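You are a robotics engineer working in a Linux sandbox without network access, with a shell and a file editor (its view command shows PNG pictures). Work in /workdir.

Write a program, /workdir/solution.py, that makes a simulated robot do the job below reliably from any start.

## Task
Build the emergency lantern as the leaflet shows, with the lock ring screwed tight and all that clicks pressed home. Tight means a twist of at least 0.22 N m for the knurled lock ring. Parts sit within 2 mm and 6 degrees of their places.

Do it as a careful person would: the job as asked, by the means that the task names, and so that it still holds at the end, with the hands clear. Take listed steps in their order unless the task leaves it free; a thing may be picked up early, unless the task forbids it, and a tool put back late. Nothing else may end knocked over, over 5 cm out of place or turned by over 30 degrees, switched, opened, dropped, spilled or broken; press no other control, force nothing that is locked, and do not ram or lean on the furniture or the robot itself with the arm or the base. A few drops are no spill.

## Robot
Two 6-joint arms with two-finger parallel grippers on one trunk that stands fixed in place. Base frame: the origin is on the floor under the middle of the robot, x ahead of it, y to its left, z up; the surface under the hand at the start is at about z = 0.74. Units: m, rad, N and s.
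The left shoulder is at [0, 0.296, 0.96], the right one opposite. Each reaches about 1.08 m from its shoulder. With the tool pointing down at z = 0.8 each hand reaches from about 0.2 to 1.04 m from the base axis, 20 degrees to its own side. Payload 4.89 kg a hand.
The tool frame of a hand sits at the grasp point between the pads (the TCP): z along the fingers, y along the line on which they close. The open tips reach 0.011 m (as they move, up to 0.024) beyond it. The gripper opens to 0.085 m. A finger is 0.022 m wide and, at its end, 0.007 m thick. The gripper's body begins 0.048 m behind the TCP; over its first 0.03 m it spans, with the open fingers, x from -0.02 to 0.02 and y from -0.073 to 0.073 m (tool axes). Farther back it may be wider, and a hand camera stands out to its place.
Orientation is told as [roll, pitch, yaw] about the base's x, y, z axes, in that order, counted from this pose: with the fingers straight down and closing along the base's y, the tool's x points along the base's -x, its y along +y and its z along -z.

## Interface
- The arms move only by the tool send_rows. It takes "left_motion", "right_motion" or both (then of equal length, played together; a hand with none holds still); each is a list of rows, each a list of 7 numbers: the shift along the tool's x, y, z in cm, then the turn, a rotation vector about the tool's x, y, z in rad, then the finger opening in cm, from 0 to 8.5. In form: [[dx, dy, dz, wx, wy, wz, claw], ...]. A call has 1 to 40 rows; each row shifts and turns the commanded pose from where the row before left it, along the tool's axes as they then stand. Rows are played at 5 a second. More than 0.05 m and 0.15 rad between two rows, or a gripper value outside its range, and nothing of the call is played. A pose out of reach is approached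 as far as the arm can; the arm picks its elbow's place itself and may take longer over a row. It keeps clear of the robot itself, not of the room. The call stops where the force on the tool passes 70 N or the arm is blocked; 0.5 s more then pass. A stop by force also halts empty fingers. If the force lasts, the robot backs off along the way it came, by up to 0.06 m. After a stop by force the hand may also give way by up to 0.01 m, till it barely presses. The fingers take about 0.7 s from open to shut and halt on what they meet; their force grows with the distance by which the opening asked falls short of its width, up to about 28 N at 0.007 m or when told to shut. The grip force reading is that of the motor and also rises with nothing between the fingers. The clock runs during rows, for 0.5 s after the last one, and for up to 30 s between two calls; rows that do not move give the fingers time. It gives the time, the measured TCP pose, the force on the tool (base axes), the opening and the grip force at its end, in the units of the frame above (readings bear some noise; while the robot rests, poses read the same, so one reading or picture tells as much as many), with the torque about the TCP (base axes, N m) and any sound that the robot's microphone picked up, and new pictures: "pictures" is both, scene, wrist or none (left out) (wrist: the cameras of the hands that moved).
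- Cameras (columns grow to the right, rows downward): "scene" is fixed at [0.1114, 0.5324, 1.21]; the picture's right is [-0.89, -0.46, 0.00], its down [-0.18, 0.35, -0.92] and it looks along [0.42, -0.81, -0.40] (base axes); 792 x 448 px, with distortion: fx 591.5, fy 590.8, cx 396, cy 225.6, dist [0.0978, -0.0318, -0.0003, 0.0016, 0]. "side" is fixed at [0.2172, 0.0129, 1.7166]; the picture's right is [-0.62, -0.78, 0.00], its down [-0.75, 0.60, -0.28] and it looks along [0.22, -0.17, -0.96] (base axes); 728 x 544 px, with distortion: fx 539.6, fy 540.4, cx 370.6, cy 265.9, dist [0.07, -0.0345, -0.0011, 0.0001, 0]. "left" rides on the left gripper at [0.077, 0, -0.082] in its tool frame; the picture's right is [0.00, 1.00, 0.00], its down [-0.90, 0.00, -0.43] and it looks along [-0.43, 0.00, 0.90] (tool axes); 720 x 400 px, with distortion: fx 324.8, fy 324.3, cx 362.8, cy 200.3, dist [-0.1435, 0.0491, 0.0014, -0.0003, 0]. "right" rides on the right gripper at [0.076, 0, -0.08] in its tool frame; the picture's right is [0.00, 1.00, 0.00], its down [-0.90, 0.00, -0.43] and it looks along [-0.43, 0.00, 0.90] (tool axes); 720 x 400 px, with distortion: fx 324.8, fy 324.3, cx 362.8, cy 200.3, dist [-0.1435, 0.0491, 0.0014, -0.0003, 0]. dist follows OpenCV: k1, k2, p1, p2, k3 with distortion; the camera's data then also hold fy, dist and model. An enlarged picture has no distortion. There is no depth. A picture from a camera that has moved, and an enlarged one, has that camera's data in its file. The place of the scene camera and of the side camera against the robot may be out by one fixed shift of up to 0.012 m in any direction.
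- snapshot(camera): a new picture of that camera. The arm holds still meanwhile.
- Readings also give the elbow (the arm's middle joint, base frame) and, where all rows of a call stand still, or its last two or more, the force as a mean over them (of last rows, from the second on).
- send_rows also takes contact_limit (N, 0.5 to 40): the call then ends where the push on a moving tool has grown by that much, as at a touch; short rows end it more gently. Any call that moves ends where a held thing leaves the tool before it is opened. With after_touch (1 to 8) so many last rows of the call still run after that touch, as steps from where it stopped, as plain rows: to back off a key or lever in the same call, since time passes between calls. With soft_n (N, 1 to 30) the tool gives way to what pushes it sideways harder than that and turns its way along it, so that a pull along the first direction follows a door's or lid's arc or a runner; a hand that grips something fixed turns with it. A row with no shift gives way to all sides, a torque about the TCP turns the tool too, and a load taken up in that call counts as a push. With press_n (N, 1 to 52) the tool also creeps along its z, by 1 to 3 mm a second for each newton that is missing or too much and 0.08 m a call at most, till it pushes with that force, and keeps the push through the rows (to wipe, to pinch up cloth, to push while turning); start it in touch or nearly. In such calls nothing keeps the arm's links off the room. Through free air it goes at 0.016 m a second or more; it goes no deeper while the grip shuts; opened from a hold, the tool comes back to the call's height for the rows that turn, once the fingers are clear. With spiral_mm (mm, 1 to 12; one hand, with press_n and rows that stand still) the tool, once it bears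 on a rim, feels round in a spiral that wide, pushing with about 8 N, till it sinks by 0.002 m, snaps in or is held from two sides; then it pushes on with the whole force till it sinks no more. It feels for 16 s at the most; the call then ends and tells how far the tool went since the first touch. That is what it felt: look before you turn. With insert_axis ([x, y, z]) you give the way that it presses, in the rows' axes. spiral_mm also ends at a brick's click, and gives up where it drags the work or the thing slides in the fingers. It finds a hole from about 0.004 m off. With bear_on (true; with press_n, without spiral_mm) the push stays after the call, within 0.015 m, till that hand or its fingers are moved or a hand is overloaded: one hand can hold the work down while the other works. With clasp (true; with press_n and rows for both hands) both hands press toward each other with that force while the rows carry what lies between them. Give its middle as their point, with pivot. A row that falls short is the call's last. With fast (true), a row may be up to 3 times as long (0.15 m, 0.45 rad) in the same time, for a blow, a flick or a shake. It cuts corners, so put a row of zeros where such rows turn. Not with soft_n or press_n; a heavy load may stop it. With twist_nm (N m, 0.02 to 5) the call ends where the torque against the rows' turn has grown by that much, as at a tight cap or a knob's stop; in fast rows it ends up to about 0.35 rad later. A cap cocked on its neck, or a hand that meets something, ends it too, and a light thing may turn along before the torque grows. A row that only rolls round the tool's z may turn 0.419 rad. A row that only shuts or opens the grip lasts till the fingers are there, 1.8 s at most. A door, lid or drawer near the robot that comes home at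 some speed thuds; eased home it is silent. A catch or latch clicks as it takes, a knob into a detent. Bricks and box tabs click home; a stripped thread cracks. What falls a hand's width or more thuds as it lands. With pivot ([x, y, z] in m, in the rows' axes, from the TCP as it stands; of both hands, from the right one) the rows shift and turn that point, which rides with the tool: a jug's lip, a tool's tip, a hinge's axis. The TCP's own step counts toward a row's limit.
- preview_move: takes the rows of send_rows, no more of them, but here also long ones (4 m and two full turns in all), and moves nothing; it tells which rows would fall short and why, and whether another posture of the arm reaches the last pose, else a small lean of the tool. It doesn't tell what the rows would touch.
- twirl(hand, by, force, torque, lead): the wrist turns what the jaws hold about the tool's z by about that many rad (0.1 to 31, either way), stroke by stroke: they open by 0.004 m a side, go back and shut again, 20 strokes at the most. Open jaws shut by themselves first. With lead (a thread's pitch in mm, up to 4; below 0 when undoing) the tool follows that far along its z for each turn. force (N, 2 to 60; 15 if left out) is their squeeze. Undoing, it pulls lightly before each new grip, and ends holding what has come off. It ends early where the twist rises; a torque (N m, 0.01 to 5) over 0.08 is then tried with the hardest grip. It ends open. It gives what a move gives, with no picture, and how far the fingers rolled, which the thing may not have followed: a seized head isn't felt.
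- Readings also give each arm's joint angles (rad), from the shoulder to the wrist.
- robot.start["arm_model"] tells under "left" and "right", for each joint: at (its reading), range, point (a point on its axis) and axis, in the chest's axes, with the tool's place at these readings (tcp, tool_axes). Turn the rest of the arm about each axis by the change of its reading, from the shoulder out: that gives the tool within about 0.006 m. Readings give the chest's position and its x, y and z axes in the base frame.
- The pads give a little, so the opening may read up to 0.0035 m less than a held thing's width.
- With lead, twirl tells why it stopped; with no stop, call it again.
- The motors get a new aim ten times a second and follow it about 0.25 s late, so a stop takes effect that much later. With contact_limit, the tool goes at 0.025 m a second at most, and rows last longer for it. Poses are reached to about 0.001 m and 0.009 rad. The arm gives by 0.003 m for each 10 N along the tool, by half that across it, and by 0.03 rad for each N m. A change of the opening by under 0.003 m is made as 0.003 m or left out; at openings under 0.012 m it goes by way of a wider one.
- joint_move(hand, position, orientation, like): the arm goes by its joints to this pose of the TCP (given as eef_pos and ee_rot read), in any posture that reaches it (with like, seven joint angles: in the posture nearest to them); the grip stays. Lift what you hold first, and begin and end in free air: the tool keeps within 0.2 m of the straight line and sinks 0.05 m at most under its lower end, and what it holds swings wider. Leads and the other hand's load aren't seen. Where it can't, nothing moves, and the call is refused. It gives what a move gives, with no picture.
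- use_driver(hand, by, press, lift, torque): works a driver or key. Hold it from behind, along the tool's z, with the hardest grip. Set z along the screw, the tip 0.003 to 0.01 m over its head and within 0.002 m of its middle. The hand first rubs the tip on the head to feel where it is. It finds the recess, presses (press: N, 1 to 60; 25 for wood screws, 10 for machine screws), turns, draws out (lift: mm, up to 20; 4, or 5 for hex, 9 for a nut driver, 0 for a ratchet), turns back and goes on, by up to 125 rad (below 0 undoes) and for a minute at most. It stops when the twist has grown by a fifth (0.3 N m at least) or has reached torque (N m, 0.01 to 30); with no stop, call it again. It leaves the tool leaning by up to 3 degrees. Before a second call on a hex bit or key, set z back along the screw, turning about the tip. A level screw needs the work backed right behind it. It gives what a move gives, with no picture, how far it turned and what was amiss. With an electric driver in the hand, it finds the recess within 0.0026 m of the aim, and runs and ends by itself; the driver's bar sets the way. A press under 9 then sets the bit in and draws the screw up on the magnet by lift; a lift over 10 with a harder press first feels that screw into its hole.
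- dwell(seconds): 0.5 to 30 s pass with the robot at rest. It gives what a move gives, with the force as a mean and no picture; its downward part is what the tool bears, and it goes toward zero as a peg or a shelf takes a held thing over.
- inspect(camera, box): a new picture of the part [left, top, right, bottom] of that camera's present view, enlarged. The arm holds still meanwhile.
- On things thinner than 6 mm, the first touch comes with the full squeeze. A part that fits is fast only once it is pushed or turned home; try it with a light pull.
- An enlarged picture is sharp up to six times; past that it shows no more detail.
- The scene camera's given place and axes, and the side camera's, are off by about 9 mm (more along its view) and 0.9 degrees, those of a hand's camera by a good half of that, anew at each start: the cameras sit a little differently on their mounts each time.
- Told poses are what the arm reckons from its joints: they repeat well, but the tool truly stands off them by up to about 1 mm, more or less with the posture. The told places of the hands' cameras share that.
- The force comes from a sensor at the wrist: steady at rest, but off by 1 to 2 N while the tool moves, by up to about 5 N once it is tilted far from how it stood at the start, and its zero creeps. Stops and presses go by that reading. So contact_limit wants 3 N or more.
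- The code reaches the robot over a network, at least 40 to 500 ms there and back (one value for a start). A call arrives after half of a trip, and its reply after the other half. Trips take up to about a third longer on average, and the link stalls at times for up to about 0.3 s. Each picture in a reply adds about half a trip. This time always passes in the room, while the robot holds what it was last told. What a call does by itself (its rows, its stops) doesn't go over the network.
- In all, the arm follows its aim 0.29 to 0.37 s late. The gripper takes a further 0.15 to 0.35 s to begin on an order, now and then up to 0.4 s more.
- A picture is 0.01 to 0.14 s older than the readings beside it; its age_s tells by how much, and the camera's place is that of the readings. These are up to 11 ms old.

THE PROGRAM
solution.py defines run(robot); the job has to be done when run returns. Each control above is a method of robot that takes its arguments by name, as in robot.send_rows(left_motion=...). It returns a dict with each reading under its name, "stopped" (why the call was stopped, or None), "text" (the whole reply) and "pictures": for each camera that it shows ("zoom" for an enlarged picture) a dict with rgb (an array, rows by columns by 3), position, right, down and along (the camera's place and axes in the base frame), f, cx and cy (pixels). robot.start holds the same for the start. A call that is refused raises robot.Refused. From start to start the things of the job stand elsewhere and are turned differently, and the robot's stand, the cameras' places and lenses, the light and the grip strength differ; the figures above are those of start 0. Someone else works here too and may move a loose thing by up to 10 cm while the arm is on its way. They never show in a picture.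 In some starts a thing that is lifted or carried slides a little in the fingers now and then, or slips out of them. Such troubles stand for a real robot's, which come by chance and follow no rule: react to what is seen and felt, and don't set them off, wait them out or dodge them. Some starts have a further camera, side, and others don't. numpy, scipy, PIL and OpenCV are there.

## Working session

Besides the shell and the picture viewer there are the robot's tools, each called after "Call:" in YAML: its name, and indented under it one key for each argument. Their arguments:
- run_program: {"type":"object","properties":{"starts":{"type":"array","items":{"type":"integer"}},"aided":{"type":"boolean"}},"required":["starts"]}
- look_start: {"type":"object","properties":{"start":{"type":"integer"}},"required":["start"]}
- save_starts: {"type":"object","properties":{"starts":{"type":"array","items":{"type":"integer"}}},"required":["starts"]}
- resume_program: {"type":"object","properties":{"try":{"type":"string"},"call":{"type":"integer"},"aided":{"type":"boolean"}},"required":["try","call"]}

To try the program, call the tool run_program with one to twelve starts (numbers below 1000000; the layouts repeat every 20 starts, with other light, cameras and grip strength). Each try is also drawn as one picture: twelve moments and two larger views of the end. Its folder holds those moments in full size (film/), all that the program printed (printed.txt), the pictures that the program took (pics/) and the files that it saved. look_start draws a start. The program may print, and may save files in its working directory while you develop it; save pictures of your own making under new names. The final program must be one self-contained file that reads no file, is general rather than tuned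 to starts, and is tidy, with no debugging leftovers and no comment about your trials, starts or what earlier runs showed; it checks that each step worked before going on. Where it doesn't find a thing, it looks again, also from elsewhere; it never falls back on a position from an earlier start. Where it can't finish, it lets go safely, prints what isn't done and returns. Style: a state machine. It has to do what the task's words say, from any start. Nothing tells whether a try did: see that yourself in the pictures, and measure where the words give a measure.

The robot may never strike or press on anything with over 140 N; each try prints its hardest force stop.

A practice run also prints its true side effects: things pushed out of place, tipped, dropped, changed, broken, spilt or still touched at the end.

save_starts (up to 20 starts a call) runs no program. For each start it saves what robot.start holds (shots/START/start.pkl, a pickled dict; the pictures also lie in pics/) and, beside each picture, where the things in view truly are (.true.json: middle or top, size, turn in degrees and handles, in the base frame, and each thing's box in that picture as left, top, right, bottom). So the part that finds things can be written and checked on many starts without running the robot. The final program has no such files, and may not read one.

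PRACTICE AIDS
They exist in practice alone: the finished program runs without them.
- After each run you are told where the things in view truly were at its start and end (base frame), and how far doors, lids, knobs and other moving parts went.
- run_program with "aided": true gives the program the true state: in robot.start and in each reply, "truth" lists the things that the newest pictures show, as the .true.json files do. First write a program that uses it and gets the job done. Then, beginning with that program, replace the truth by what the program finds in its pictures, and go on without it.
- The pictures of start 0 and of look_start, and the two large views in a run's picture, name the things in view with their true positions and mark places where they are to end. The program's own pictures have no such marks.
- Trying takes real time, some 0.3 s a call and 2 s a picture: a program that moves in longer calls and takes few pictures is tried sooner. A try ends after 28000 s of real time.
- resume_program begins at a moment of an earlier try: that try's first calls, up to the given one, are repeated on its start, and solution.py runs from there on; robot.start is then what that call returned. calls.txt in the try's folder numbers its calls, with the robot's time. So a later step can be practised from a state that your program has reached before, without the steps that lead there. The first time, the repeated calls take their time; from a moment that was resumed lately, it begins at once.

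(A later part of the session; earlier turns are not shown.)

Call:
run_program:
  starts: [208,210,211,212,213,214,215,216,217,218,219,204]
  aided: true

```text
start 208: the program ran to its end; ended at 1571 s after 686 calls; force stops 0; side effects: none; picture: runs/029_start208/film.png
truly, at the start (base frame, m): lantern chassis middle [0.666, -0.144, 0.755], turned -85.0 degrees; blue battery block middle [0.648, 0.16, 0.764], turned 71.0 degrees; red driver card middle [0.642, 0.032, 0.767], turned -90.0 degrees; rocker switch panel middle [0.594, 0.126, 0.762], turned 15.0 degrees; charging jack panel middle [0.695, 0.18, 0.762], turned 56.0 degrees; finned diode block middle [0.531, -0.296, 0.759], turned -170.0 degrees; lamp reflector middle [0.62, -0.277, 0.755], turned -90.0 degrees; white diffuser dome middle [0.644, -0.338, 0.773], turned -90.0 degrees; lantern relay middle [0.512, -0.032, 0.756], turned -127.0 degrees; slotted lantern shell middle [0.729, 0.043, 0.775], turned 113.0 degrees; lantern deck middle [0.71, -0.357, 0.762], turned -90.0 degrees; knurled lock ring middle [0.641, -0.492, 0.75], turned -162.0 degrees; orange dimmer knob middle [0.609, -0.396, 0.753], turned 8.0 degrees; yellow lantern fuse middle [0.733, -0.464, 0.75], turned -67.0 degrees; lantern handle middle [0.775, -0.357, 0.794], turned -90.0 degrees; lantern lamp parts board middle [0.655, -0.357, 0.75], turned -90.0 degrees
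truly, at the end (base frame, m): lantern chassis middle [0.586, -0.13, 0.755], turned -1.0 degrees; blue battery block middle [0.56, -0.119, 0.771], turned -1.0 degrees; red driver card middle [0.56, -0.14, 0.774], turned -1.0 degrees; rocker switch panel middle [0.556, -0.156, 0.79], turned 0.0 degrees; charging jack panel middle [0.616, -0.156, 0.79], turned -1.0 degrees; finned diode block middle [0.586, -0.13, 0.827], turned -146.0 degrees; lamp reflector middle [0.586, -0.13, 0.841], turned -48.0 degrees; white diffuser dome middle [0.587, -0.13, 0.848], turned -72.0 degrees; lantern relay middle [0.622, -0.123, 0.773], turned 179.0 degrees; slotted lantern shell middle [0.586, -0.13, 0.777], turned -1.0 degrees; lantern deck middle [0.586, -0.13, 0.817], turned -1.0 degrees; knurled lock ring middle [0.586, -0.13, 0.821], turned -71.0 degrees; orange dimmer knob middle [0.628, -0.13, 0.824], turned -4.0 degrees; yellow lantern fuse middle [0.543, -0.129, 0.832], turned 179.0 degrees; lantern handle middle [0.586, -0.13, 0.863], turned -1.0 degrees
pick: the battery is not where it was
The lantern is built.

start 210: the program ran to its end; ended at 1781 s after 730 calls; force stops 0; side effects: none; picture: runs/029_start210/film.png
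truly, at the start (base frame, m): lantern chassis middle [0.615, -0.189, 0.755], turned 48.0 degrees; blue battery block middle [0.582, 0.102, 0.764], turned -58.0 degrees; red driver card middle [0.594, -0.023, 0.767], turned -90.0 degrees; rocker switch panel middle [0.527, 0.108, 0.762], turned 163.0 degrees; charging jack panel middle [0.536, 0.023, 0.762], turned 45.0 degrees; finned diode block middle [0.521, -0.341, 0.759], turned -20.0 degrees; lamp reflector middle [0.484, -0.281, 0.753], turned 104.0 degrees; white diffuser dome middle [0.592, -0.348, 0.773], turned 172.0 degrees; lantern relay middle [0.488, 0.003, 0.758], turned -149.0 degrees; slotted lantern shell middle [0.706, -0.017, 0.775], turned 119.0 degrees; lantern deck middle [0.66, -0.407, 0.762], turned -90.0 degrees; knurled lock ring middle [0.598, -0.537, 0.75], turned 121.0 degrees; orange dimmer knob middle [0.598, -0.437, 0.753], turned 120.0 degrees; yellow lantern fuse middle [0.532, -0.447, 0.75], turned -106.0 degrees; lantern handle middle [0.725, -0.407, 0.794], turned -90.0 degrees; lantern body parts board middle [0.607, 0.022, 0.75], turned -90.0 degrees
truly, at the end (base frame, m): lantern chassis middle [0.535, -0.182, 0.755], turned 1.0 degrees; blue battery block middle [0.509, -0.171, 0.771], turned 1.0 degrees; red driver card middle [0.509, -0.194, 0.774], turned 1.0 degrees; rocker switch panel middle [0.506, -0.209, 0.79], turned 1.0 degrees; charging jack panel middle [0.566, -0.208, 0.79], turned 1.0 degrees; finned diode block middle [0.536, -0.182, 0.827], turned 3.0 degrees; lamp reflector middle [0.535, -0.181, 0.841], turned 123.0 degrees; white diffuser dome middle [0.535, -0.182, 0.848], turned -156.0 degrees; lantern relay middle [0.571, -0.175, 0.773],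 turned 1.0 degrees; slotted lantern shell middle [0.535, -0.182, 0.777], turned 1.0 degrees; lantern deck middle [0.535, -0.182, 0.817], turned 1.0 degrees; knurled lock ring middle [0.535, -0.182, 0.821], turned -142.0 degrees; orange dimmer knob middle [0.577, -0.182, 0.824], turned 97.0 degrees; yellow lantern fuse middle [0.492, -0.183, 0.832], turned -179.0 degrees; lantern handle middle [0.535, -0.182, 0.863], turned 1.0 degrees
insert: the rocker is not where it was
locate: the dome is not where it was
The lantern is built.

start 211: the program ran to its end; ended at 2208 s after 927 calls; force stops 0; side effects: none; picture: runs/029_start211/film.png
truly, at the start (base frame, m): lantern chassis middle [0.655, -0.166, 0.755], turned -7.0 degrees; blue battery block middle [0.668, 0.134, 0.764], turned 22.0 degrees; red driver card middle [0.592, -0.018, 0.767], turned -90.0 degrees; rocker switch panel middle [0.54, 0.078, 0.762], turned 141.0 degrees; charging jack panel middle [0.6, 0.157, 0.749], turned 126.0 degrees; finned diode block middle [0.489, -0.294, 0.759], turned 6.0 degrees; lamp reflector middle [0.57, -0.327, 0.755], turned -90.0 degrees; white diffuser dome middle [0.582, -0.397, 0.773], turned 38.0 degrees; lantern relay middle [0.511, -0.098, 0.757], turned 19.0 degrees; slotted lantern shell middle [0.691, -0.029, 0.775], turned -24.0 degrees; lantern deck middle [0.66, -0.407, 0.762], turned -90.0 degrees; knurled lock ring middle [0.509, -0.537, 0.75], turned 108.0 degrees; orange dimmer knob middle [0.515, -0.44, 0.753], turned -141.0 degrees; yellow lantern fuse middle [0.584, -0.542, 0.744], turned 14.0 degrees; lantern handle middle [0.725, -0.407, 0.794], turned -90.0 degrees; lantern body parts board middle [0.605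, 0.027, 0.75], turned -90.0 degrees
truly, at the end (base frame, m): lantern chassis middle [0.532, -0.179, 0.755], turned 0.0 degrees; blue battery block middle [0.506, -0.167, 0.771], turned 0.0 degrees; red driver card middle [0.506, -0.19, 0.774], turned 0.0 degrees; rocker switch panel middle [0.502, -0.205, 0.79], turned 0.0 degrees; charging jack panel middle [0.562, -0.205, 0.79], turned 0.0 degrees; finned diode block middle [0.532, -0.179, 0.827], turned 17.0 degrees; lamp reflector middle [0.531, -0.179, 0.841], turned -44.0 degrees; white diffuser dome middle [0.532, -0.178, 0.848], turned 60.0 degrees; lantern relay middle [0.568, -0.172, 0.773], turned 180.0 degrees; slotted lantern shell middle [0.532, -0.179, 0.777], turned 0.0 degrees; lantern deck middle [0.532, -0.179, 0.817], turned 0.0 degrees; knurled lock ring middle [0.532, -0.179, 0.821], turned -155.0 degrees; orange dimmer knob middle [0.574, -0.179, 0.824], turned 171.0 degrees; yellow lantern fuse middle [0.489, -0.178, 0.832], turned 180.0 degrees; lantern handle middle [0.532, -0.179, 0.863], turned -1.0 degrees
insert: the card does not go into its seat
insert: the card does not go into its seat
insert: the card does not go into its seat
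pick: the card is not where it was
locate: the rocker is not where it was
The lantern is built.

start 212: the program ran to its end; ended at 1567 s after 667 calls; force stops 0; side effects: none; picture: runs/029_start212/film.png
truly, at the start (base frame, m): lantern chassis middle [0.808, -0.14, 0.755], turned -98.0 degrees; blue battery block middle [0.861, 0.027, 0.764], turned -129.0 degrees; red driver card middle [0.792, 0.032, 0.767], turned -90.0 degrees; rocker switch panel middle [0.741, 0.186, 0.762], turned -53.0 degrees; charging jack panel middle [0.798, 0.138, 0.762], turned 141.0 degrees; finned diode block middle [0.707, -0.257, 0.759], turned 13.0 degrees; lamp reflector middle [0.77, -0.277, 0.755], turned -90.0 degrees; white diffuser dome middle [0.77, -0.349, 0.773], turned -90.0 degrees; lantern relay middle [0.689, -0.031, 0.758], turned 72.0 degrees; slotted lantern shell middle [0.894, 0.145, 0.775], turned -73.0 degrees; lantern deck middle [0.86, -0.357, 0.762], turned -90.0 degrees; knurled lock ring middle [0.806, -0.475, 0.752], turned 176.0 degrees; orange dimmer knob middle [0.697, -0.357, 0.753], turned -90.0 degrees; yellow lantern fuse middle [0.87, -0.473, 0.75], turned -84.0 degrees; lantern handle middle [0.925, -0.357, 0.794], turned -90.0 degrees; lantern body parts board middle [0.805, 0.077, 0.75], turned -90.0 degrees
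truly, at the end (base frame, m): lantern chassis middle [0.736, -0.131, 0.755], turned 0.0 degrees; blue battery block middle [0.71, -0.12, 0.771], turned 0.0 degrees; red driver card middle [0.71, -0.142, 0.774], turned 0.0 degrees; rocker switch panel middle [0.706, -0.158, 0.79], turned 0.0 degrees; charging jack panel middle [0.766, -0.157, 0.79], turned 0.0 degrees; finned diode block middle [0.736, -0.131, 0.827], turned 22.0 degrees; lamp reflector middle [0.735, -0.13, 0.841], turned -37.0 degrees; white diffuser dome middle [0.736, -0.131, 0.848], turned -68.0 degrees; lantern relay middle [0.772, -0.124, 0.773], turned 180.0 degrees; slotted lantern shell middle [0.736, -0.131, 0.777], turned 0.0 degrees; lantern deck middle [0.736, -0.131, 0.817], turned 0.0 degrees; knurled lock ring middle [0.736, -0.131, 0.821], turned -89.0 degrees; orange dimmer knob middle [0.778, -0.131, 0.824], turned -81.0 degrees; yellow lantern fuse middle [0.693, -0.131, 0.832], turned 180.0 degrees; lantern handle middle [0.736, -0.131, 0.863], turned 0.0 degrees
The lantern is built.

start 213: the program ran to its end; ended at 1499 s after 666 calls; force stops 0; side effects: none; picture: runs/029_start213/film.png
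truly, at the start (base frame, m): lantern chassis middle [0.611, -0.144, 0.755], turned -76.0 degrees; blue battery block middle [0.627, 0.171, 0.764], turned 170.0 degrees; red driver card middle [0.542, 0.032, 0.767], turned -90.0 degrees; rocker switch panel middle [0.501, 0.106, 0.762], turned -122.0 degrees; charging jack panel middle [0.593, 0.064, 0.762], turned 15.0 degrees; finned diode block middle [0.445, -0.257, 0.759], turned 79.0 degrees; lamp reflector middle [0.52, -0.277, 0.755], turned -90.0 degrees; white diffuser dome middle [0.52, -0.349, 0.773], turned -90.0 degrees; lantern relay middle [0.419, 0.184, 0.758], turned 32.0 degrees; slotted lantern shell middle [0.656, 0.0, 0.775], turned 174.0 degrees; lantern deck middle [0.61, -0.357, 0.762], turned -90.0 degrees; knurled lock ring middle [0.492, -0.473, 0.752], turned 157.0 degrees; orange dimmer knob middle [0.492, -0.41, 0.753], turned 2.0 degrees; yellow lantern fuse middle [0.649, -0.486, 0.747], turned -123.0 degrees; lantern handle middle [0.675, -0.357, 0.794], turned -90.0 degrees; lantern body parts board middle [0.555, 0.077, 0.75], turned -90.0 degrees
truly, at the end (base frame, m): lantern chassis middle [0.485, -0.13, 0.755], turned 0.0 degrees; blue battery block middle [0.459, -0.12, 0.771], turned 0.0 degrees; red driver card middle [0.459, -0.141, 0.774], turned 0.0 degrees; rocker switch panel middle [0.455, -0.157, 0.79], turned 0.0 degrees; charging jack panel middle [0.514, -0.156, 0.79], turned 0.0 degrees; finned diode block middle [0.485, -0.13, 0.827], turned 91.0 degrees; lamp reflector middle [0.485, -0.13, 0.841], turned -94.0 degrees; white diffuser dome middle [0.484, -0.13, 0.848], turned -67.0 degrees; lantern relay middle [0.521, -0.124, 0.774], turned 0.0 degrees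; slotted lantern shell middle [0.485, -0.13, 0.777], turned 0.0 degrees; lantern deck middle [0.485, -0.13, 0.817], turned 0.0 degrees; knurled lock ring middle [0.485, -0.13, 0.821], turned -110.0 degrees; orange dimmer knob middle [0.527, -0.13, 0.824], turned 13.0 degrees; yellow lantern fuse middle [0.442, -0.13, 0.832], turned 180.0 degrees; lantern handle middle [0.485, -0.13, 0.863], turned 0.0 degrees
The lantern is built.

start 214: the program ran to its end; ended at 1481 s after 674 calls; force stops 0; side effects: none; picture: runs/029_start214/film.png
truly, at the start (base frame, m): lantern chassis middle [0.608, -0.249, 0.755], turned 92.0 degrees; blue battery block middle [0.561, 0.096, 0.763], turned 129.0 degrees; red driver card middle [0.542, -0.07, 0.767], turned -89.0 degrees; rocker switch panel middle [0.473, 0.11, 0.748], turned 25.0 degrees; charging jack panel middle [0.559, -0.016, 0.762], turned -28.0 degrees; finned diode block middle [0.457, -0.386, 0.759], turned -95.0 degrees; lamp reflector middle [0.474, -0.332, 0.753], turned 167.0 degrees; white diffuser dome middle [0.539, -0.427, 0.773], turned 173.0 degrees; lantern relay middle [0.484, -0.129, 0.758], turned 158.0 degrees; slotted lantern shell middle [0.683, -0.087, 0.773], turned 86.0 degrees; lantern deck middle [0.614, -0.469, 0.762], turned -95.0 degrees; knurled lock ring middle [0.522, -0.56, 0.752], turned -109.0 degrees; orange dimmer knob middle [0.45, -0.489, 0.753], turned 63.0 degrees; yellow lantern fuse middle [0.446, -0.525, 0.764], turned -95.0 degrees; lantern handle middle [0.679, -0.474, 0.794], turned -95.0 degrees; lantern body parts board middle [0.554, -0.025, 0.75], turned -89.0 degrees
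truly, at the end (base frame, m): lantern chassis middle [0.485, -0.235, 0.755], turned 0.0 degrees; blue battery block middle [0.459, -0.224, 0.771], turned 0.0 degrees; red driver card middle [0.459, -0.245, 0.774], turned 0.0 degrees; rocker switch panel middle [0.455, -0.261, 0.79], turned 0.0 degrees; charging jack panel middle [0.515, -0.261, 0.79], turned 0.0 degrees; finned diode block middle [0.485, -0.235, 0.827], turned -123.0 degrees; lamp reflector middle [0.485, -0.236, 0.841], turned 88.0 degrees; white diffuser dome middle [0.485, -0.235, 0.848], turned -172.0 degrees; lantern relay middle [0.521, -0.227, 0.773], turned 0.0 degrees; slotted lantern shell middle [0.485, -0.235, 0.777], turned 0.0 degrees; lantern deck middle [0.485, -0.235, 0.817], turned 0.0 degrees; knurled lock ring middle [0.485, -0.235, 0.821], turned -82.0 degrees; orange dimmer knob middle [0.527, -0.235, 0.824], turned 179.0 degrees; yellow lantern fuse middle [0.442, -0.235, 0.832], turned 0.0 degrees; lantern handle middle [0.485, -0.235, 0.863], turned 0.0 degrees
pick: the rocker is not where it was
The lantern is built.

start 215: the program ran to its end; ended at 1603 s after 719 calls; force stops 0; side effects: none; picture: runs/029_start215/film.png
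truly, at the start (base frame, m): lantern chassis middle [0.567, -0.208, 0.755], turned 16.0 degrees; blue battery block middle [0.56, 0.087, 0.764], turned -108.0 degrees; red driver card middle [0.488, -0.066, 0.767], turned -85.0 degrees; rocker switch panel middle [0.43, 0.057, 0.762], turned 4.0 degrees; charging jack panel middle [0.372, 0.077, 0.762], turned 24.0 degrees; finned diode block middle [0.363, -0.548, 0.757], turned -32.0 degrees; lamp reflector middle [0.369, -0.33, 0.753], turned 176.0 degrees; white diffuser dome middle [0.478, -0.448, 0.773], turned 83.0 degrees; lantern relay middle [0.451, -0.096, 0.758], turned 104.0 degrees; slotted lantern shell middle [0.573, -0.055, 0.775], turned -54.0 degrees; lantern deck middle [0.56, -0.457, 0.762], turned -90.0 degrees; knurled lock ring middle [0.628, -0.573, 0.75], turned -177.0 degrees; orange dimmer knob middle [0.496, -0.549, 0.753], turned -135.0 degrees; yellow lantern fuse middle [0.367, -0.607, 0.744], turned 157.0 degrees; lantern handle middle [0.625, -0.457, 0.794], turned -90.0 degrees; lantern lamp parts board middle [0.505, -0.457, 0.75], turned -90.0 degrees
truly, at the end (base frame, m): lantern chassis middle [0.431, -0.228, 0.755], turned 2.0 degrees; blue battery block middle [0.405, -0.217, 0.771], turned 2.0 degrees; red driver card middle [0.406, -0.24, 0.774], turned 2.0 degrees; rocker switch panel middle [0.402, -0.256, 0.79], turned 2.0 degrees; charging jack panel middle [0.462, -0.253, 0.79], turned 2.0 degrees; finned diode block middle [0.432, -0.228, 0.827], turned -15.0 degrees; lamp reflector middle [0.432, -0.228, 0.841], turned -114.0 degrees; white diffuser dome middle [0.431, -0.228, 0.848], turned 119.0 degrees; lantern relay middle [0.467, -0.22, 0.773], turned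 -178.0 degrees; slotted lantern shell middle [0.431, -0.228, 0.777], turned 2.0 degrees; lantern deck middle [0.431, -0.228, 0.817], turned 2.0 degrees; knurled lock ring middle [0.431, -0.228, 0.821], turned -103.0 degrees; orange dimmer knob middle [0.473, -0.227, 0.824], turned -149.0 degrees; yellow lantern fuse middle [0.388, -0.23, 0.832], turned -178.0 degrees; lantern handle middle [0.431, -0.228, 0.863], turned 1.0 degrees; lantern lamp parts board middle [0.505, -0.457, 0.75], turned -90.0 degrees
set_down: the chassis is not where it was
The lantern is built.

start 216: the program ran to its end; ended at 1540 s after 672 calls; force stops 0; side effects: none; picture: runs/029_start216/film.png
truly, at the start (base frame, m): lantern chassis middle [0.761, -0.131, 0.755], turned -15.0 degrees; blue battery block middle [0.591, 0.169, 0.764], turned 67.0 degrees; red driver card middle [0.692, 0.032, 0.767], turned -90.0 degrees; rocker switch panel middle [0.642, 0.188, 0.762], turned -133.0 degrees; charging jack panel middle [0.635, 0.07, 0.762], turned -157.0 degrees; finned diode block middle [0.578, -0.303, 0.759], turned -54.0 degrees; lamp reflector middle [0.565, -0.231, 0.752], turned -119.0 degrees; white diffuser dome middle [0.682, -0.304, 0.773], turned 42.0 degrees; lantern relay middle [0.559, -0.039, 0.754], turned -74.0 degrees; slotted lantern shell middle [0.813, 0.109, 0.775], turned 49.0 degrees; lantern deck middle [0.76, -0.357, 0.762], turned -90.0 degrees; knurled lock ring middle [0.663, -0.49, 0.75], turned -128.0 degrees; orange dimmer knob middle [0.622, -0.415, 0.753], turned 13.0 degrees; yellow lantern fuse middle [0.685, -0.412, 0.75], turned 128.0 degrees; lantern handle middle [0.825, -0.357, 0.794], turned -90.0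 degrees; lantern lamp parts board middle [0.705, -0.357, 0.75], turned -90.0 degrees
truly, at the end (base frame, m): lantern chassis middle [0.634, -0.131, 0.755], turned -1.0 degrees; blue battery block middle [0.609, -0.12, 0.771], turned -2.0 degrees; red driver card middle [0.608, -0.141, 0.774], turned -1.0 degrees; rocker switch panel middle [0.603, -0.157, 0.79], turned -1.0 degrees; charging jack panel middle [0.663, -0.158, 0.79], turned -1.0 degrees; finned diode block middle [0.634, -0.131, 0.827], turned -35.0 degrees; lamp reflector middle [0.634, -0.13, 0.841], turned -94.0 degrees; white diffuser dome middle [0.634, -0.131, 0.848], turned 69.0 degrees; lantern relay middle [0.67, -0.125, 0.773], turned -1.0 degrees; slotted lantern shell middle [0.634, -0.131, 0.777], turned -1.0 degrees; lantern deck middle [0.634, -0.131, 0.817], turned -1.0 degrees; knurled lock ring middle [0.634, -0.131, 0.821], turned -38.0 degrees; orange dimmer knob middle [0.676, -0.132, 0.824], turned -12.0 degrees; yellow lantern fuse middle [0.591, -0.131, 0.832], turned 179.0 degrees; lantern handle middle [0.634, -0.131, 0.863], turned -1.0 degrees
locate: the dome is not where it was
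The lantern is built.

start 217: the program ran to its end; ended at 1519 s after 696 calls; force stops 0; side effects: none; picture: runs/029_start217/film.png
truly, at the start (base frame, m): lantern chassis middle [0.663, -0.244, 0.755], turned 180.0 degrees; blue battery block middle [0.666, 0.102, 0.762], turned 38.0 degrees; red driver card middle [0.642, -0.068, 0.767], turned -90.0 degrees; rocker switch panel middle [0.561, 0.042, 0.762], turned -90.0 degrees; charging jack panel middle [0.609, -0.024, 0.762], turned 73.0 degrees; finned diode block middle [0.557, -0.334, 0.757], turned 33.0 degrees; lamp reflector middle [0.62, -0.377, 0.755], turned -90.0 degrees; white diffuser dome middle [0.555, -0.595, 0.77], turned 95.0 degrees; lantern relay middle [0.602, -0.099, 0.758], turned -23.0 degrees; slotted lantern shell middle [0.757, -0.035, 0.775], turned 51.0 degrees; lantern deck middle [0.71, -0.457, 0.762], turned -90.0 degrees; knurled lock ring middle [0.558, -0.453, 0.752], turned -175.0 degrees; orange dimmer knob middle [0.615, -0.477, 0.753], turned -69.0 degrees; yellow lantern fuse middle [0.737, -0.559, 0.75], turned -132.0 degrees; lantern handle middle [0.775, -0.457, 0.794], turned -90.0 degrees; lantern body parts board middle [0.655, -0.023, 0.75], turned -90.0 degrees
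truly, at the end (base frame, m): lantern chassis middle [0.584, -0.23, 0.755], turned 1.0 degrees; blue battery block middle [0.558, -0.219, 0.771], turned 1.0 degrees; red driver card middle [0.558, -0.241, 0.774], turned 1.0 degrees; rocker switch panel middle [0.555, -0.257, 0.79], turned 0.0 degrees; charging jack panel middle [0.614, -0.256, 0.79], turned 1.0 degrees; finned diode block middle [0.585, -0.231, 0.827], turned -25.0 degrees; lamp reflector middle [0.585, -0.231, 0.841], turned -86.0 degrees; white diffuser dome middle [0.584, -0.231, 0.848], turned -174.0 degrees; lantern relay middle [0.62, -0.223, 0.773], turned 1.0 degrees; slotted lantern shell middle [0.584, -0.23, 0.777], turned 0.0 degrees; lantern deck middle [0.584, -0.23, 0.817], turned 0.0 degrees; knurled lock ring middle [0.584, -0.23, 0.821], turned -135.0 degrees; orange dimmer knob middle [0.626, -0.23, 0.824], turned -58.0 degrees; yellow lantern fuse middle [0.541, -0.23, 0.832], turned -180.0 degrees; lantern handle middle [0.584, -0.23, 0.863], turned 0.0 degrees
set_down: the fuse is not where it was
The lantern is built.

start 218: the program ran to its end; ended at 1678 s after 628 calls; force stops 0; side effects: none; picture: runs/029_start218/film.png
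truly, at the start (base frame, m): lantern chassis middle [0.805, -0.147, 0.755], turned 6.0 degrees; blue battery block middle [0.774, 0.189, 0.764], turned 4.0 degrees; red driver card middle [0.8, 0.051, 0.767], turned -77.0 degrees; rocker switch panel middle [0.721, 0.11, 0.762], turned -11.0 degrees; charging jack panel middle [0.753, 0.06, 0.762], turned 40.0 degrees; finned diode block middle [0.659, -0.288, 0.756], turned -177.0 degrees; lamp reflector middle [0.705, -0.23, 0.753], turned 16.0 degrees; white diffuser dome middle [0.697, -0.426, 0.773], turned 110.0 degrees; lantern relay middle [0.678, 0.015, 0.757], turned -110.0 degrees; slotted lantern shell middle [0.878, 0.133, 0.775], turned 13.0 degrees; lantern deck middle [0.86, -0.357, 0.762], turned -90.0 degrees; knurled lock ring middle [0.77, -0.433, 0.752], turned -90.0 degrees; orange dimmer knob middle [0.788, -0.323, 0.753], turned 80.0 degrees; yellow lantern fuse middle [0.869, -0.471, 0.75], turned -97.0 degrees; lantern handle middle [0.925, -0.357, 0.794], turned -90.0 degrees; lantern body parts board middle [0.803, 0.098, 0.75], turned -77.0 degrees
truly, at the end (base frame, m): lantern chassis middle [0.734, -0.119, 0.755], turned 0.0 degrees; blue battery block middle [0.707, -0.108, 0.771], turned 0.0 degrees; red driver card middle [0.707, -0.13, 0.774], turned 0.0 degrees; rocker switch panel middle [0.703, -0.146, 0.79], turned 0.0 degrees; charging jack panel middle [0.764, -0.145, 0.79], turned 0.0 degrees; finned diode block middle [0.733, -0.119, 0.827], turned -166.0 degrees; lamp reflector middle [0.733, -0.119, 0.841], turned -33.0 degrees; white diffuser dome middle [0.733, -0.119, 0.848], turned 152.0 degrees; lantern relay middle [0.77, -0.112, 0.773], turned 180.0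 degrees; slotted lantern shell middle [0.734, -0.119, 0.777], turned 0.0 degrees; lantern deck middle [0.734, -0.119, 0.817], turned 0.0 degrees; knurled lock ring middle [0.734, -0.119, 0.821], turned -55.0 degrees; orange dimmer knob middle [0.776, -0.119, 0.824], turned 78.0 degrees; yellow lantern fuse middle [0.691, -0.119, 0.832], turned 180.0 degrees; lantern handle middle [0.734, -0.119, 0.863], turned 0.0 degrees
The lantern is built.

start 219: the program ran to its end; ended at 1410 s after 659 calls; force stops 0; side effects: none; picture: runs/029_start219/film.png
truly, at the start (base frame, m): lantern chassis middle [0.597, -0.166, 0.755], turned -6.0 degrees; blue battery block middle [0.651, 0.199, 0.763], turned 75.0 degrees; red driver card middle [0.592, 0.032, 0.767], turned -90.0 degrees; rocker switch panel middle [0.511, 0.142, 0.762], turned -90.0 degrees; charging jack panel middle [0.555, 0.205, 0.759], turned 89.0 degrees; finned diode block middle [0.47, -0.238, 0.757], turned -82.0 degrees; lamp reflector middle [0.709, -0.245, 0.753], turned -127.0 degrees; white diffuser dome middle [0.566, -0.355, 0.773], turned -91.0 degrees; lantern relay middle [0.467, 0.086, 0.758], turned -146.0 degrees; slotted lantern shell middle [0.685, 0.077, 0.775], turned -90.0 degrees; lantern deck middle [0.656, -0.365, 0.762], turned -91.0 degrees; knurled lock ring middle [0.662, -0.493, 0.751], turned -82.0 degrees; orange dimmer knob middle [0.5, -0.473, 0.753], turned 59.0 degrees; yellow lantern fuse middle [0.491, -0.431, 0.764], turned -91.0 degrees; lantern handle middle [0.721, -0.366, 0.794], turned -91.0 degrees; lantern body parts board middle [0.605, 0.077, 0.75], turned -90.0 degrees
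truly, at the end (base frame, m): lantern chassis middle [0.532, -0.133, 0.755], turned -1.0 degrees; blue battery block middle [0.507, -0.122, 0.771], turned 0.0 degrees; red driver card middle [0.506, -0.144, 0.774], turned -1.0 degrees; rocker switch panel middle [0.502, -0.16, 0.79], turned -1.0 degrees; charging jack panel middle [0.562, -0.159, 0.79], turned -1.0 degrees; finned diode block middle [0.532, -0.133, 0.827], turned -96.0 degrees; lamp reflector middle [0.532, -0.132, 0.841], turned -165.0 degrees; white diffuser dome middle [0.532, -0.133, 0.848], turned -73.0 degrees; lantern relay middle [0.568, -0.126, 0.773], turned 179.0 degrees; slotted lantern shell middle [0.532, -0.133, 0.777], turned -1.0 degrees; lantern deck middle [0.532, -0.133, 0.817], turned -1.0 degrees; knurled lock ring middle [0.532, -0.133, 0.821], turned 4.0 degrees; orange dimmer knob middle [0.574, -0.134, 0.824], turned 18.0 degrees; yellow lantern fuse middle [0.489, -0.133, 0.832], turned -1.0 degrees; lantern handle middle [0.532, -0.133, 0.863], turned -1.0 degrees
pick: the chassis is not where it was
The lantern is built.

start 204: the program ran to its end; ended at 1593 s after 661 calls; force stops 0; side effects: none; picture: runs/029_start204/film.png
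truly, at the start (base frame, m): lantern chassis middle [0.654, -0.235, 0.755], turned 13.0 degrees; blue battery block middle [0.698, 0.087, 0.764], turned 146.0 degrees; red driver card middle [0.59, -0.06, 0.767], turned -91.0 degrees; rocker switch panel middle [0.509, 0.05, 0.762], turned -91.0 degrees; charging jack panel middle [0.634, 0.09, 0.762], turned -113.0 degrees; finned diode block middle [0.46, -0.533, 0.756], turned 13.0 degrees; lamp reflector middle [0.57, -0.377, 0.755], turned -90.0 degrees; white diffuser dome middle [0.511, -0.454, 0.773], turned 15.0 degrees; lantern relay middle [0.478, -0.133, 0.758], turned -4.0 degrees; slotted lantern shell middle [0.696, -0.064, 0.775], turned 32.0 degrees; lantern deck middle [0.66, -0.457, 0.762], turned -90.0 degrees; knurled lock ring middle [0.584, -0.56, 0.752], turned -95.0 degrees; orange dimmer knob middle [0.723, -0.567, 0.753], turned 105.0 degrees; yellow lantern fuse middle [0.489, -0.581, 0.746], turned -74.0 degrees; lantern handle middle [0.725, -0.457, 0.794], turned -90.0 degrees; lantern body parts board middle [0.603, -0.016, 0.75], turned -91.0 degrees
truly, at the end (base frame, m): lantern chassis middle [0.534, -0.227, 0.755], turned 0.0 degrees; blue battery block middle [0.508, -0.216, 0.771], turned 0.0 degrees; red driver card middle [0.508, -0.238, 0.774], turned 0.0 degrees; rocker switch panel middle [0.504, -0.254, 0.79], turned 0.0 degrees; charging jack panel middle [0.564, -0.253, 0.79], turned 0.0 degrees; finned diode block middle [0.534, -0.227, 0.827], turned 30.0 degrees; lamp reflector middle [0.534, -0.227, 0.841], turned -74.0 degrees; white diffuser dome middle [0.533, -0.227, 0.848], turned 32.0 degrees; lantern relay middle [0.57, -0.22, 0.773], turned 0.0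 degrees; slotted lantern shell middle [0.534, -0.227, 0.777], turned 0.0 degrees; lantern deck middle [0.534, -0.227, 0.817], turned 0.0 degrees; knurled lock ring middle [0.534, -0.227, 0.821], turned -9.0 degrees; orange dimmer knob middle [0.576, -0.227, 0.824], turned 25.0 degrees; yellow lantern fuse middle [0.491, -0.226, 0.832], turned -180.0 degrees; lantern handle middle [0.534, -0.227, 0.863], turned 0.0 degrees
The lantern is built.
```

```bash
cd /workdir; python3 dev/summ.py runs/029_start21[01] | cut -c1-230; for s in 204 208 212 213 214 215 216 217 218 219; do python3 dev/summ.py runs/029_start$s | grep "####\|!\|+\|soft\|SPIRAL\|SLID\|ERR\|shift\|clear\| o0\|L0.[45]\|S0.[45]\|ring" | cut -c1-200; done
```

```text
##### runs/029_start210 [729] == finish  clock 1776 real 2384 cpu 183 rss 452
32 chassis: L0.64 R:fit L0.71
60 battery: L0.73 L:fit 5N:0.2 S0.80
91 card: L0.83 L:fit 5N:0.1 S0.93
121 relay: L0.75 R:fit(t45/45) 5N:2.3 10N:-1.3 4N:5.7 SNAP 22N:0.9 4N:1.0 S0.61 free0.76[-0.1, 0.4, 1.2, 0.5, 0.4, 0.4]
161 shell: L0.82 R:fit 5N:0.9 4N:2.3 SNAP 22N:1.3 4N:0.6 S0.78
199 rocker: L0.84 R:fit
    ! 215 heard: thud
  rocker+
    ! 215 stopped in row 8 (right hand): the held thing left the tool; the commanded pose is now the measured one
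  rocker+
    ! 215 insert: the rocker is not where it was
  rocker+ FIND L0.76 L0.76 L:regrip(t60/30) L0.88 L:fit 5N:28.7 10N:1.0 S0.77
290 jack: L0.68 R:regrip(t30/60) L0.77 R:fit 5N:0.7 S0.63
343 deck: L0.79 R:fit 5N:1.8 10N:0.2 4N:2.3 22N:2.5 4N:2.3 22N:2.4 4N:2.3 SNAP 26N:1.3 4N:1.3 S0.66
390 diode: L0.78 R:fit 5N:1.0 S0.76
420 reflector: L0.71 L:fit(t13/0) 5N:0.9 S0.71
453 dome: L0.04 ERR[12.0, 45.0, 0.0]
    ! 460 locate: the dome is not where it was
  dome+ FIND L0.72 L0.74 R:fit 5N:0.9 S0.74
505 ring: L0.58 R:fit(t22/30) refit-deck[-1.9, -0.7, 0.2] 5N:-0.7 M0.47 S0.58
609 fuse: L0.85 R:fit(t45/45) 5N:1.0 4N:5.7 SNAP 22N:-0.8 4N:-0.6 refit-deck[1.4, 0.2, 0.2] S0.88
649 knob: L0.83 R:fit(t30/30) 5N:-0.4 4N:0.9 SNAP 22N:-0.1 4N:-0.1 S0.80
690 handle: L0.73 R:fit 5N:1.4 10N:1.3 4N:1.4 SNAP 22N:0.3 4N:0.3 S0.63
    ! 730 The lantern is built.
  handle+
##### runs/029_start211 [926] == finish  clock 2200 real 2927 cpu 226 rss 454
32 chassis: L0.73 R:fit L0.77
62 battery: L0.77 R:fit 5N:0.0 S0.86
95 card: L0.89 L:fit SLID(0.63 0.76 3.1px [-0.6  0.   0. ] -5.3) HERR[2.0, 0.0, 3.0]5/0 HERR[2.0, 0.0, 3.0]0/6 5N:17.7 10N:17.4 soft11:16.4 4N:15.3 SPIRAL 4N:13.6
    ! 124 insert: the card does not go into its seat
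  card+ HERR[5.0, 0.0, 1.0]0/11 SLID(0.55 0.69 8.4px [-0.9  0.  -0.9] 6.6) HERR[4.0, 0.0, 0.0]7/11 HERR[4.0, 0.0, 0.0]0/5 5N:15.7 10N:15.3 soft11:15.0 4N:14.6 SPIRAL 4N:12.6
    ! 141 insert: the card does not go into its seat
  card+ refit-chassis[-1.4, 0.5, 1.1] HERR[5.0, 0.0, -1.0]0/8 HERR[4.0, 0.0, 0.0]0/8 5N:14.0 10N:13.9 soft11:13.1 4N:13.3 SPIRAL 4N:12.6
    ! 155 insert: the card does not go into its seat
  card+ HERR[0.0, -4.0, -1.0]2/9 FIND L0.81 L0.84 R:shift(t23/58) o0.36
    ! 188 pick: the card is not where it was
  card+ FIND L0.86 L0.88 L:shift(t53/48) FIND L0.75 L0.75 R:fit(t30/60) refit-chassis[-2.1, 0.3, 0.1] 5N:-0.3 S0.93
272 relay: L0.67 L:regrip(t17/0) L0.75 R:fit(t45/45) 5N:2.5 10N:-0.8 4N:5.9 SNAP 22N:1.1 4N:1.2 S0.69 free0.84[0.1, -0.1, 1.1, -0.5, -0.1, -0.1]
337 shell: L0.84 L:fit 5N:0.8 4N:2.0 SNAP 22N:0.8 4N:0.8 S0.82
377 rocker: L0.62 ERR[59.0, 79.0, -14.0]
    ! 384 locate: the rocker is not where it was
  rocker+ FIND L0.84 L0.84 R:fit 5N:0.6 S0.75
433 jack: L0.62 L:regrip(t12/15) L0.78 R:regrip(t30/60) L0.74 R:fit 5N:0.7 S0.67
508 deck: L0.80 R:fit 5N:-0.8 4N:1.8 SNAP 22N:0.7 4N:0.5 S0.71
547 diode: L0.83 R:fit 5N:0.8 S0.73
578 reflector: L0.74 R:fit 5N:0.3 S0.72
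609 dome: L0.75 R:fit 5N:0.4 S0.77
639 ring: L0.61 R:fit(t22/30) refit-deck[-1.3, -0.3, 0.8] 5N:9.6 10N:-0.1 M0.39 refit-deck[0.8, -0.2, -2.6] S0.59
743 fuse: L0.85 R:shift(t23/22) FIND L0.83 L0.85 R:regrip L0.88 R:fit(t60/30) 5N:2.4 10N:-2.2 4N:4.3 SNAP 22N:-0.6 4N:-0.5 S0.90
843 knob: L0.85 R:fit(t30/30) 5N:4.7 10N:-1.3 4N:0.5 SNAP 22N:-0.3 4N:-0.5 S0.80
886 handle: L0.74 R:fit 5N:-0.2 4N:1.6 SNAP 22N:0.4 4N:0.1 S0.70
    ! 927 The lantern is built.
  handle+
##### runs/029_start204 [660] == finish  clock 1585 real 2226 cpu 141 rss 443
417 ring: L0.70 R:fit(t15/15) 5N:-0.2 M0.42 S0.60
    ! 661 The lantern is built.
  handle+
##### runs/029_start208 [685] == finish  clock 1564 real 2373 cpu 154 rss 454
59 battery: L0.79 R:fit o0.04
    ! 68 pick: the battery is not where it was
  battery+ FIND L0.72 L0.73 L:fit 5N:0.2 S0.82
252 jack: L0.79 L:fit 5N:0.8 S0.58
417 ring: L0.57 R:fit(t23/30) 5N:38.1 10N:0.4 M0.42 refit-deck[2.0, 0.6, -1.1] S0.62
520 fuse: L0.80 R:shift(t30/30) HERR[-2.0, -3.0, 1.0]90/84 HERR[1.0, -4.0, 1.0]90/84 FIND L0.86 L0.81 R:fit(t30/60) refit-deck[-1.3, 0.3, 0.1] 5N:2.9 10N:-1.6 4N:4.5 SNAP 22N:-0.3 4N:-0.5 refit-deck[1
    ! 686 The lantern is built.
  handle+
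##### runs/029_start212 [666] == finish  clock 1559 real 2221 cpu 141 rss 443
126 relay: L0.78 R:fit(t30/60) refit-chassis[0.0, 1.6, 0.0] HERR[0.0, 0.0, -2.0]0/0 5N:1.9 10N:-1.6 4N:5.7 SNAP 22N:0.8 4N:0.7 S0.62 free0.77[0.2, 0.5, 1.3, -0.4, 0.3, 0.2]
242 jack: L0.73 L:fit(t15/15) 5N:0.7 S0.55
408 ring: L0.60 R:fit(t19/30) 5N:3.4 10N:0.5 M0.40 S0.57
513 fuse: L0.83 R:shift(t23/22) HERR[-1.0, 3.0, -1.0]90/89 FIND L0.87 L0.88 R:fit(t45/45) 5N:1.9 10N:-2.2 4N:4.3 SNAP 22N:-0.8 4N:-0.9 S0.89 free1.04[1.2, 0.3, -1.0, 0.1, -0.9, -0.1]
    ! 667 The lantern is built.
  handle+
##### runs/029_start213 [665] == finish  clock 1491 real 2253 cpu 141 rss 452
122 relay: L0.77 L:fit(t45/45) 5N:-1.1 4N:5.2 22N:5.1 4N:5.2 SNAP soft22:1.0 4N:0.8 S0.64 free0.79[0.1, -0.2, 1.3, -0.5, 0.0, 0.2]
164 shell: L0.84 L:fit SLID(0.15 0.63 17.8px [ 0.1  0.  11.2] -0.2) 5N:0.8 4N:2.4 SNAP 22N:1.7 4N:1.2 S0.84
400 ring: L0.62 R:fit(t18/30) refit-deck[-1.4, -0.6, 0.4] 5N:-0.1 M0.44 refit-deck[1.8, 0.6, -0.9] S0.61
504 fuse: L0.89 R:shift(t23/23) FIND L0.84 L0.81 R:fit(t60/30) 5N:3.3 10N:-1.4 4N:4.4 SNAP 22N:-0.5 4N:-0.4 S0.89
    ! 666 The lantern is built.
  handle+
##### runs/029_start214 [673] == finish  clock 1474 real 2302 cpu 153 rss 446
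90 card: L0.83 L:fit 5N:-0.4 o0.45 S0.73
164 shell: L0.83 R:fit SLID(0.26 0.69 5.8px [0.1 0.  3.8] 0.0) 5N:0.9 4N:1.6 SNAP 22N:-1.3 4N:0.4 S0.82
    ! 218 stopped in row 9 (right hand): the held thing left the tool; the commanded pose is now the measured one
  rocker+
    ! 218 pick: the rocker is not where it was
  rocker+ FIND L0.74 L0.74 R:regrip(t45/45) L0.85 R:fit 5N:0.6 S0.88
292 jack: L0.72 L:fit 5N:1.0 S0.54
361 diode: L0.82 R:fit SLID(0.41 0.73 6.3px [-0.1  0.   1.8] 0.0) 5N:6.2 10N:1.6 S0.77
456 ring: L0.66 R:fit 5N:0.3 M0.50 S0.60
    ! 674 The lantern is built.
  handle+
##### runs/029_start215 [718] == finish  clock 1596 real 2294 cpu 150 rss 453
    ! 49 stopped in row 5 (right hand): the held thing left the tool; the commanded pose is now the measured one
  chassis+
    ! 49 set_down: the chassis is not where it was
  chassis+ FIND L0.74 L0.75 R:fit L0.77
93 battery: L0.80 L:fit 5N:7.7 10N:7.1 soft11:0.3 4N:0.3 S0.79
431 ring: L0.55 R:shift(t7/15) FIND L0.67 L0.66 R:fit 5N:0.4 M0.38 refit-deck[-0.2, -0.2, 2.2] S0.59
570 fuse: L0.79 R:regrip L0.86 L:fit(t60/30) SLID(0.11 0.60 9.8px [-0.6  0.   3.6] -1.7) 5N:2.3 10N:-0.6 4N:5.5 22N:4.2 4N:4.1 SNAP soft22:-0.1 4N:0.3 S0.84
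    ! 719 The lantern is built.
  handle+
##### runs/029_start216 [671] == finish  clock 1536 real 2234 cpu 154 rss 446
164 shell: L0.87 L:fit 5N:0.8 4N:1.9 SNAP 22N:1.2 4N:0.6 o0.50 S0.85
236 jack: L0.68 L:fit 5N:0.2 S0.58
373 dome: L0.03 ERR[63.0, 46.0, -6.0]
    ! 380 locate: the dome is not where it was
  dome+ FIND L0.78 L0.77 R:fit 5N:0.1 S0.82
425 ring: L0.62 R:fit(t23/30) 5N:3.8 10N:0.2 M0.42 S0.59
    ! 672 The lantern is built.
  handle+
##### runs/029_start217 [695] == finish  clock 1516 real 2349 cpu 171 rss 452
165 shell: L0.85 R:fit SLID(0.45 0.71 3.1px [-0.1  0.   2.8] 0.0) 5N:0.7 4N:1.8 SNAP 22N:0.1 4N:0.6 S0.69
203 rocker: L0.85 L:fit refit-shell[0.0, 1.7, -0.1] 5N:28.9 10N:28.2 soft11:1.0 4N:1.1 S0.83
269 deck: L0.77 R:fit SLID(0.27 0.69 5.2px [-0.1  0.   3.7] 0.0) SLID(0.13 0.41 9.9px [-0.6  0.   7.7] 1.4) HERR[1.0, 1.0, 0.0]1/4 HERR[1.0, 1.0, 0.0]0/4 5N:-3.9 4N:2.3 SNAP 22N:1.2 4N:1.2 S0.65 free0
401 ring: L0.71 R:fit 5N:0.7 M0.40 S0.59
501 fuse: L0.86 R:shift(t15/15)
    ! 517 heard: thud
  fuse+
    ! 517 stopped in row 8 (right hand): the held thing left the tool; the commanded pose is now the measured one
  fuse+
    ! 517 set_down: the fuse is not where it was
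  fuse+ FIND L0.80 L0.75
540 handle: L0.73 R:clear L0.71
654 handle: L0.71 R:fit SLID(0.17 0.53 6.5px [0.3 0.  6.6] 0.0) 5N:-0.2 4N:1.6 SNAP 22N:0.4 4N:0.5 S0.56
    ! 696 The lantern is built.
  handle+
##### runs/029_start218 [627] == finish  clock 1669 real 2407 cpu 127 rss 445
406 ring: L0.71 R:fit(t15/15) 5N:-0.1 M0.43 S0.60
    ! 628 The lantern is built.
  handle+
##### runs/029_start219 [658] == finish  clock 1403 real 2110 cpu 136 rss 442
32 chassis: L0.71 R:fit o0.03
    ! 41 pick: the chassis is not where it was
  chassis+ FIND L0.62 L0.62 R:fit L0.69
431 ring: L0.56 R:fit(t22/30) refit-deck[-1.7, -0.9, 0.4] 5N:4.2 10N:-0.2 M0.40 refit-deck[1.5, 0.2, -1.4] S0.60
    ! 659 The lantern is built.
  handle+
```

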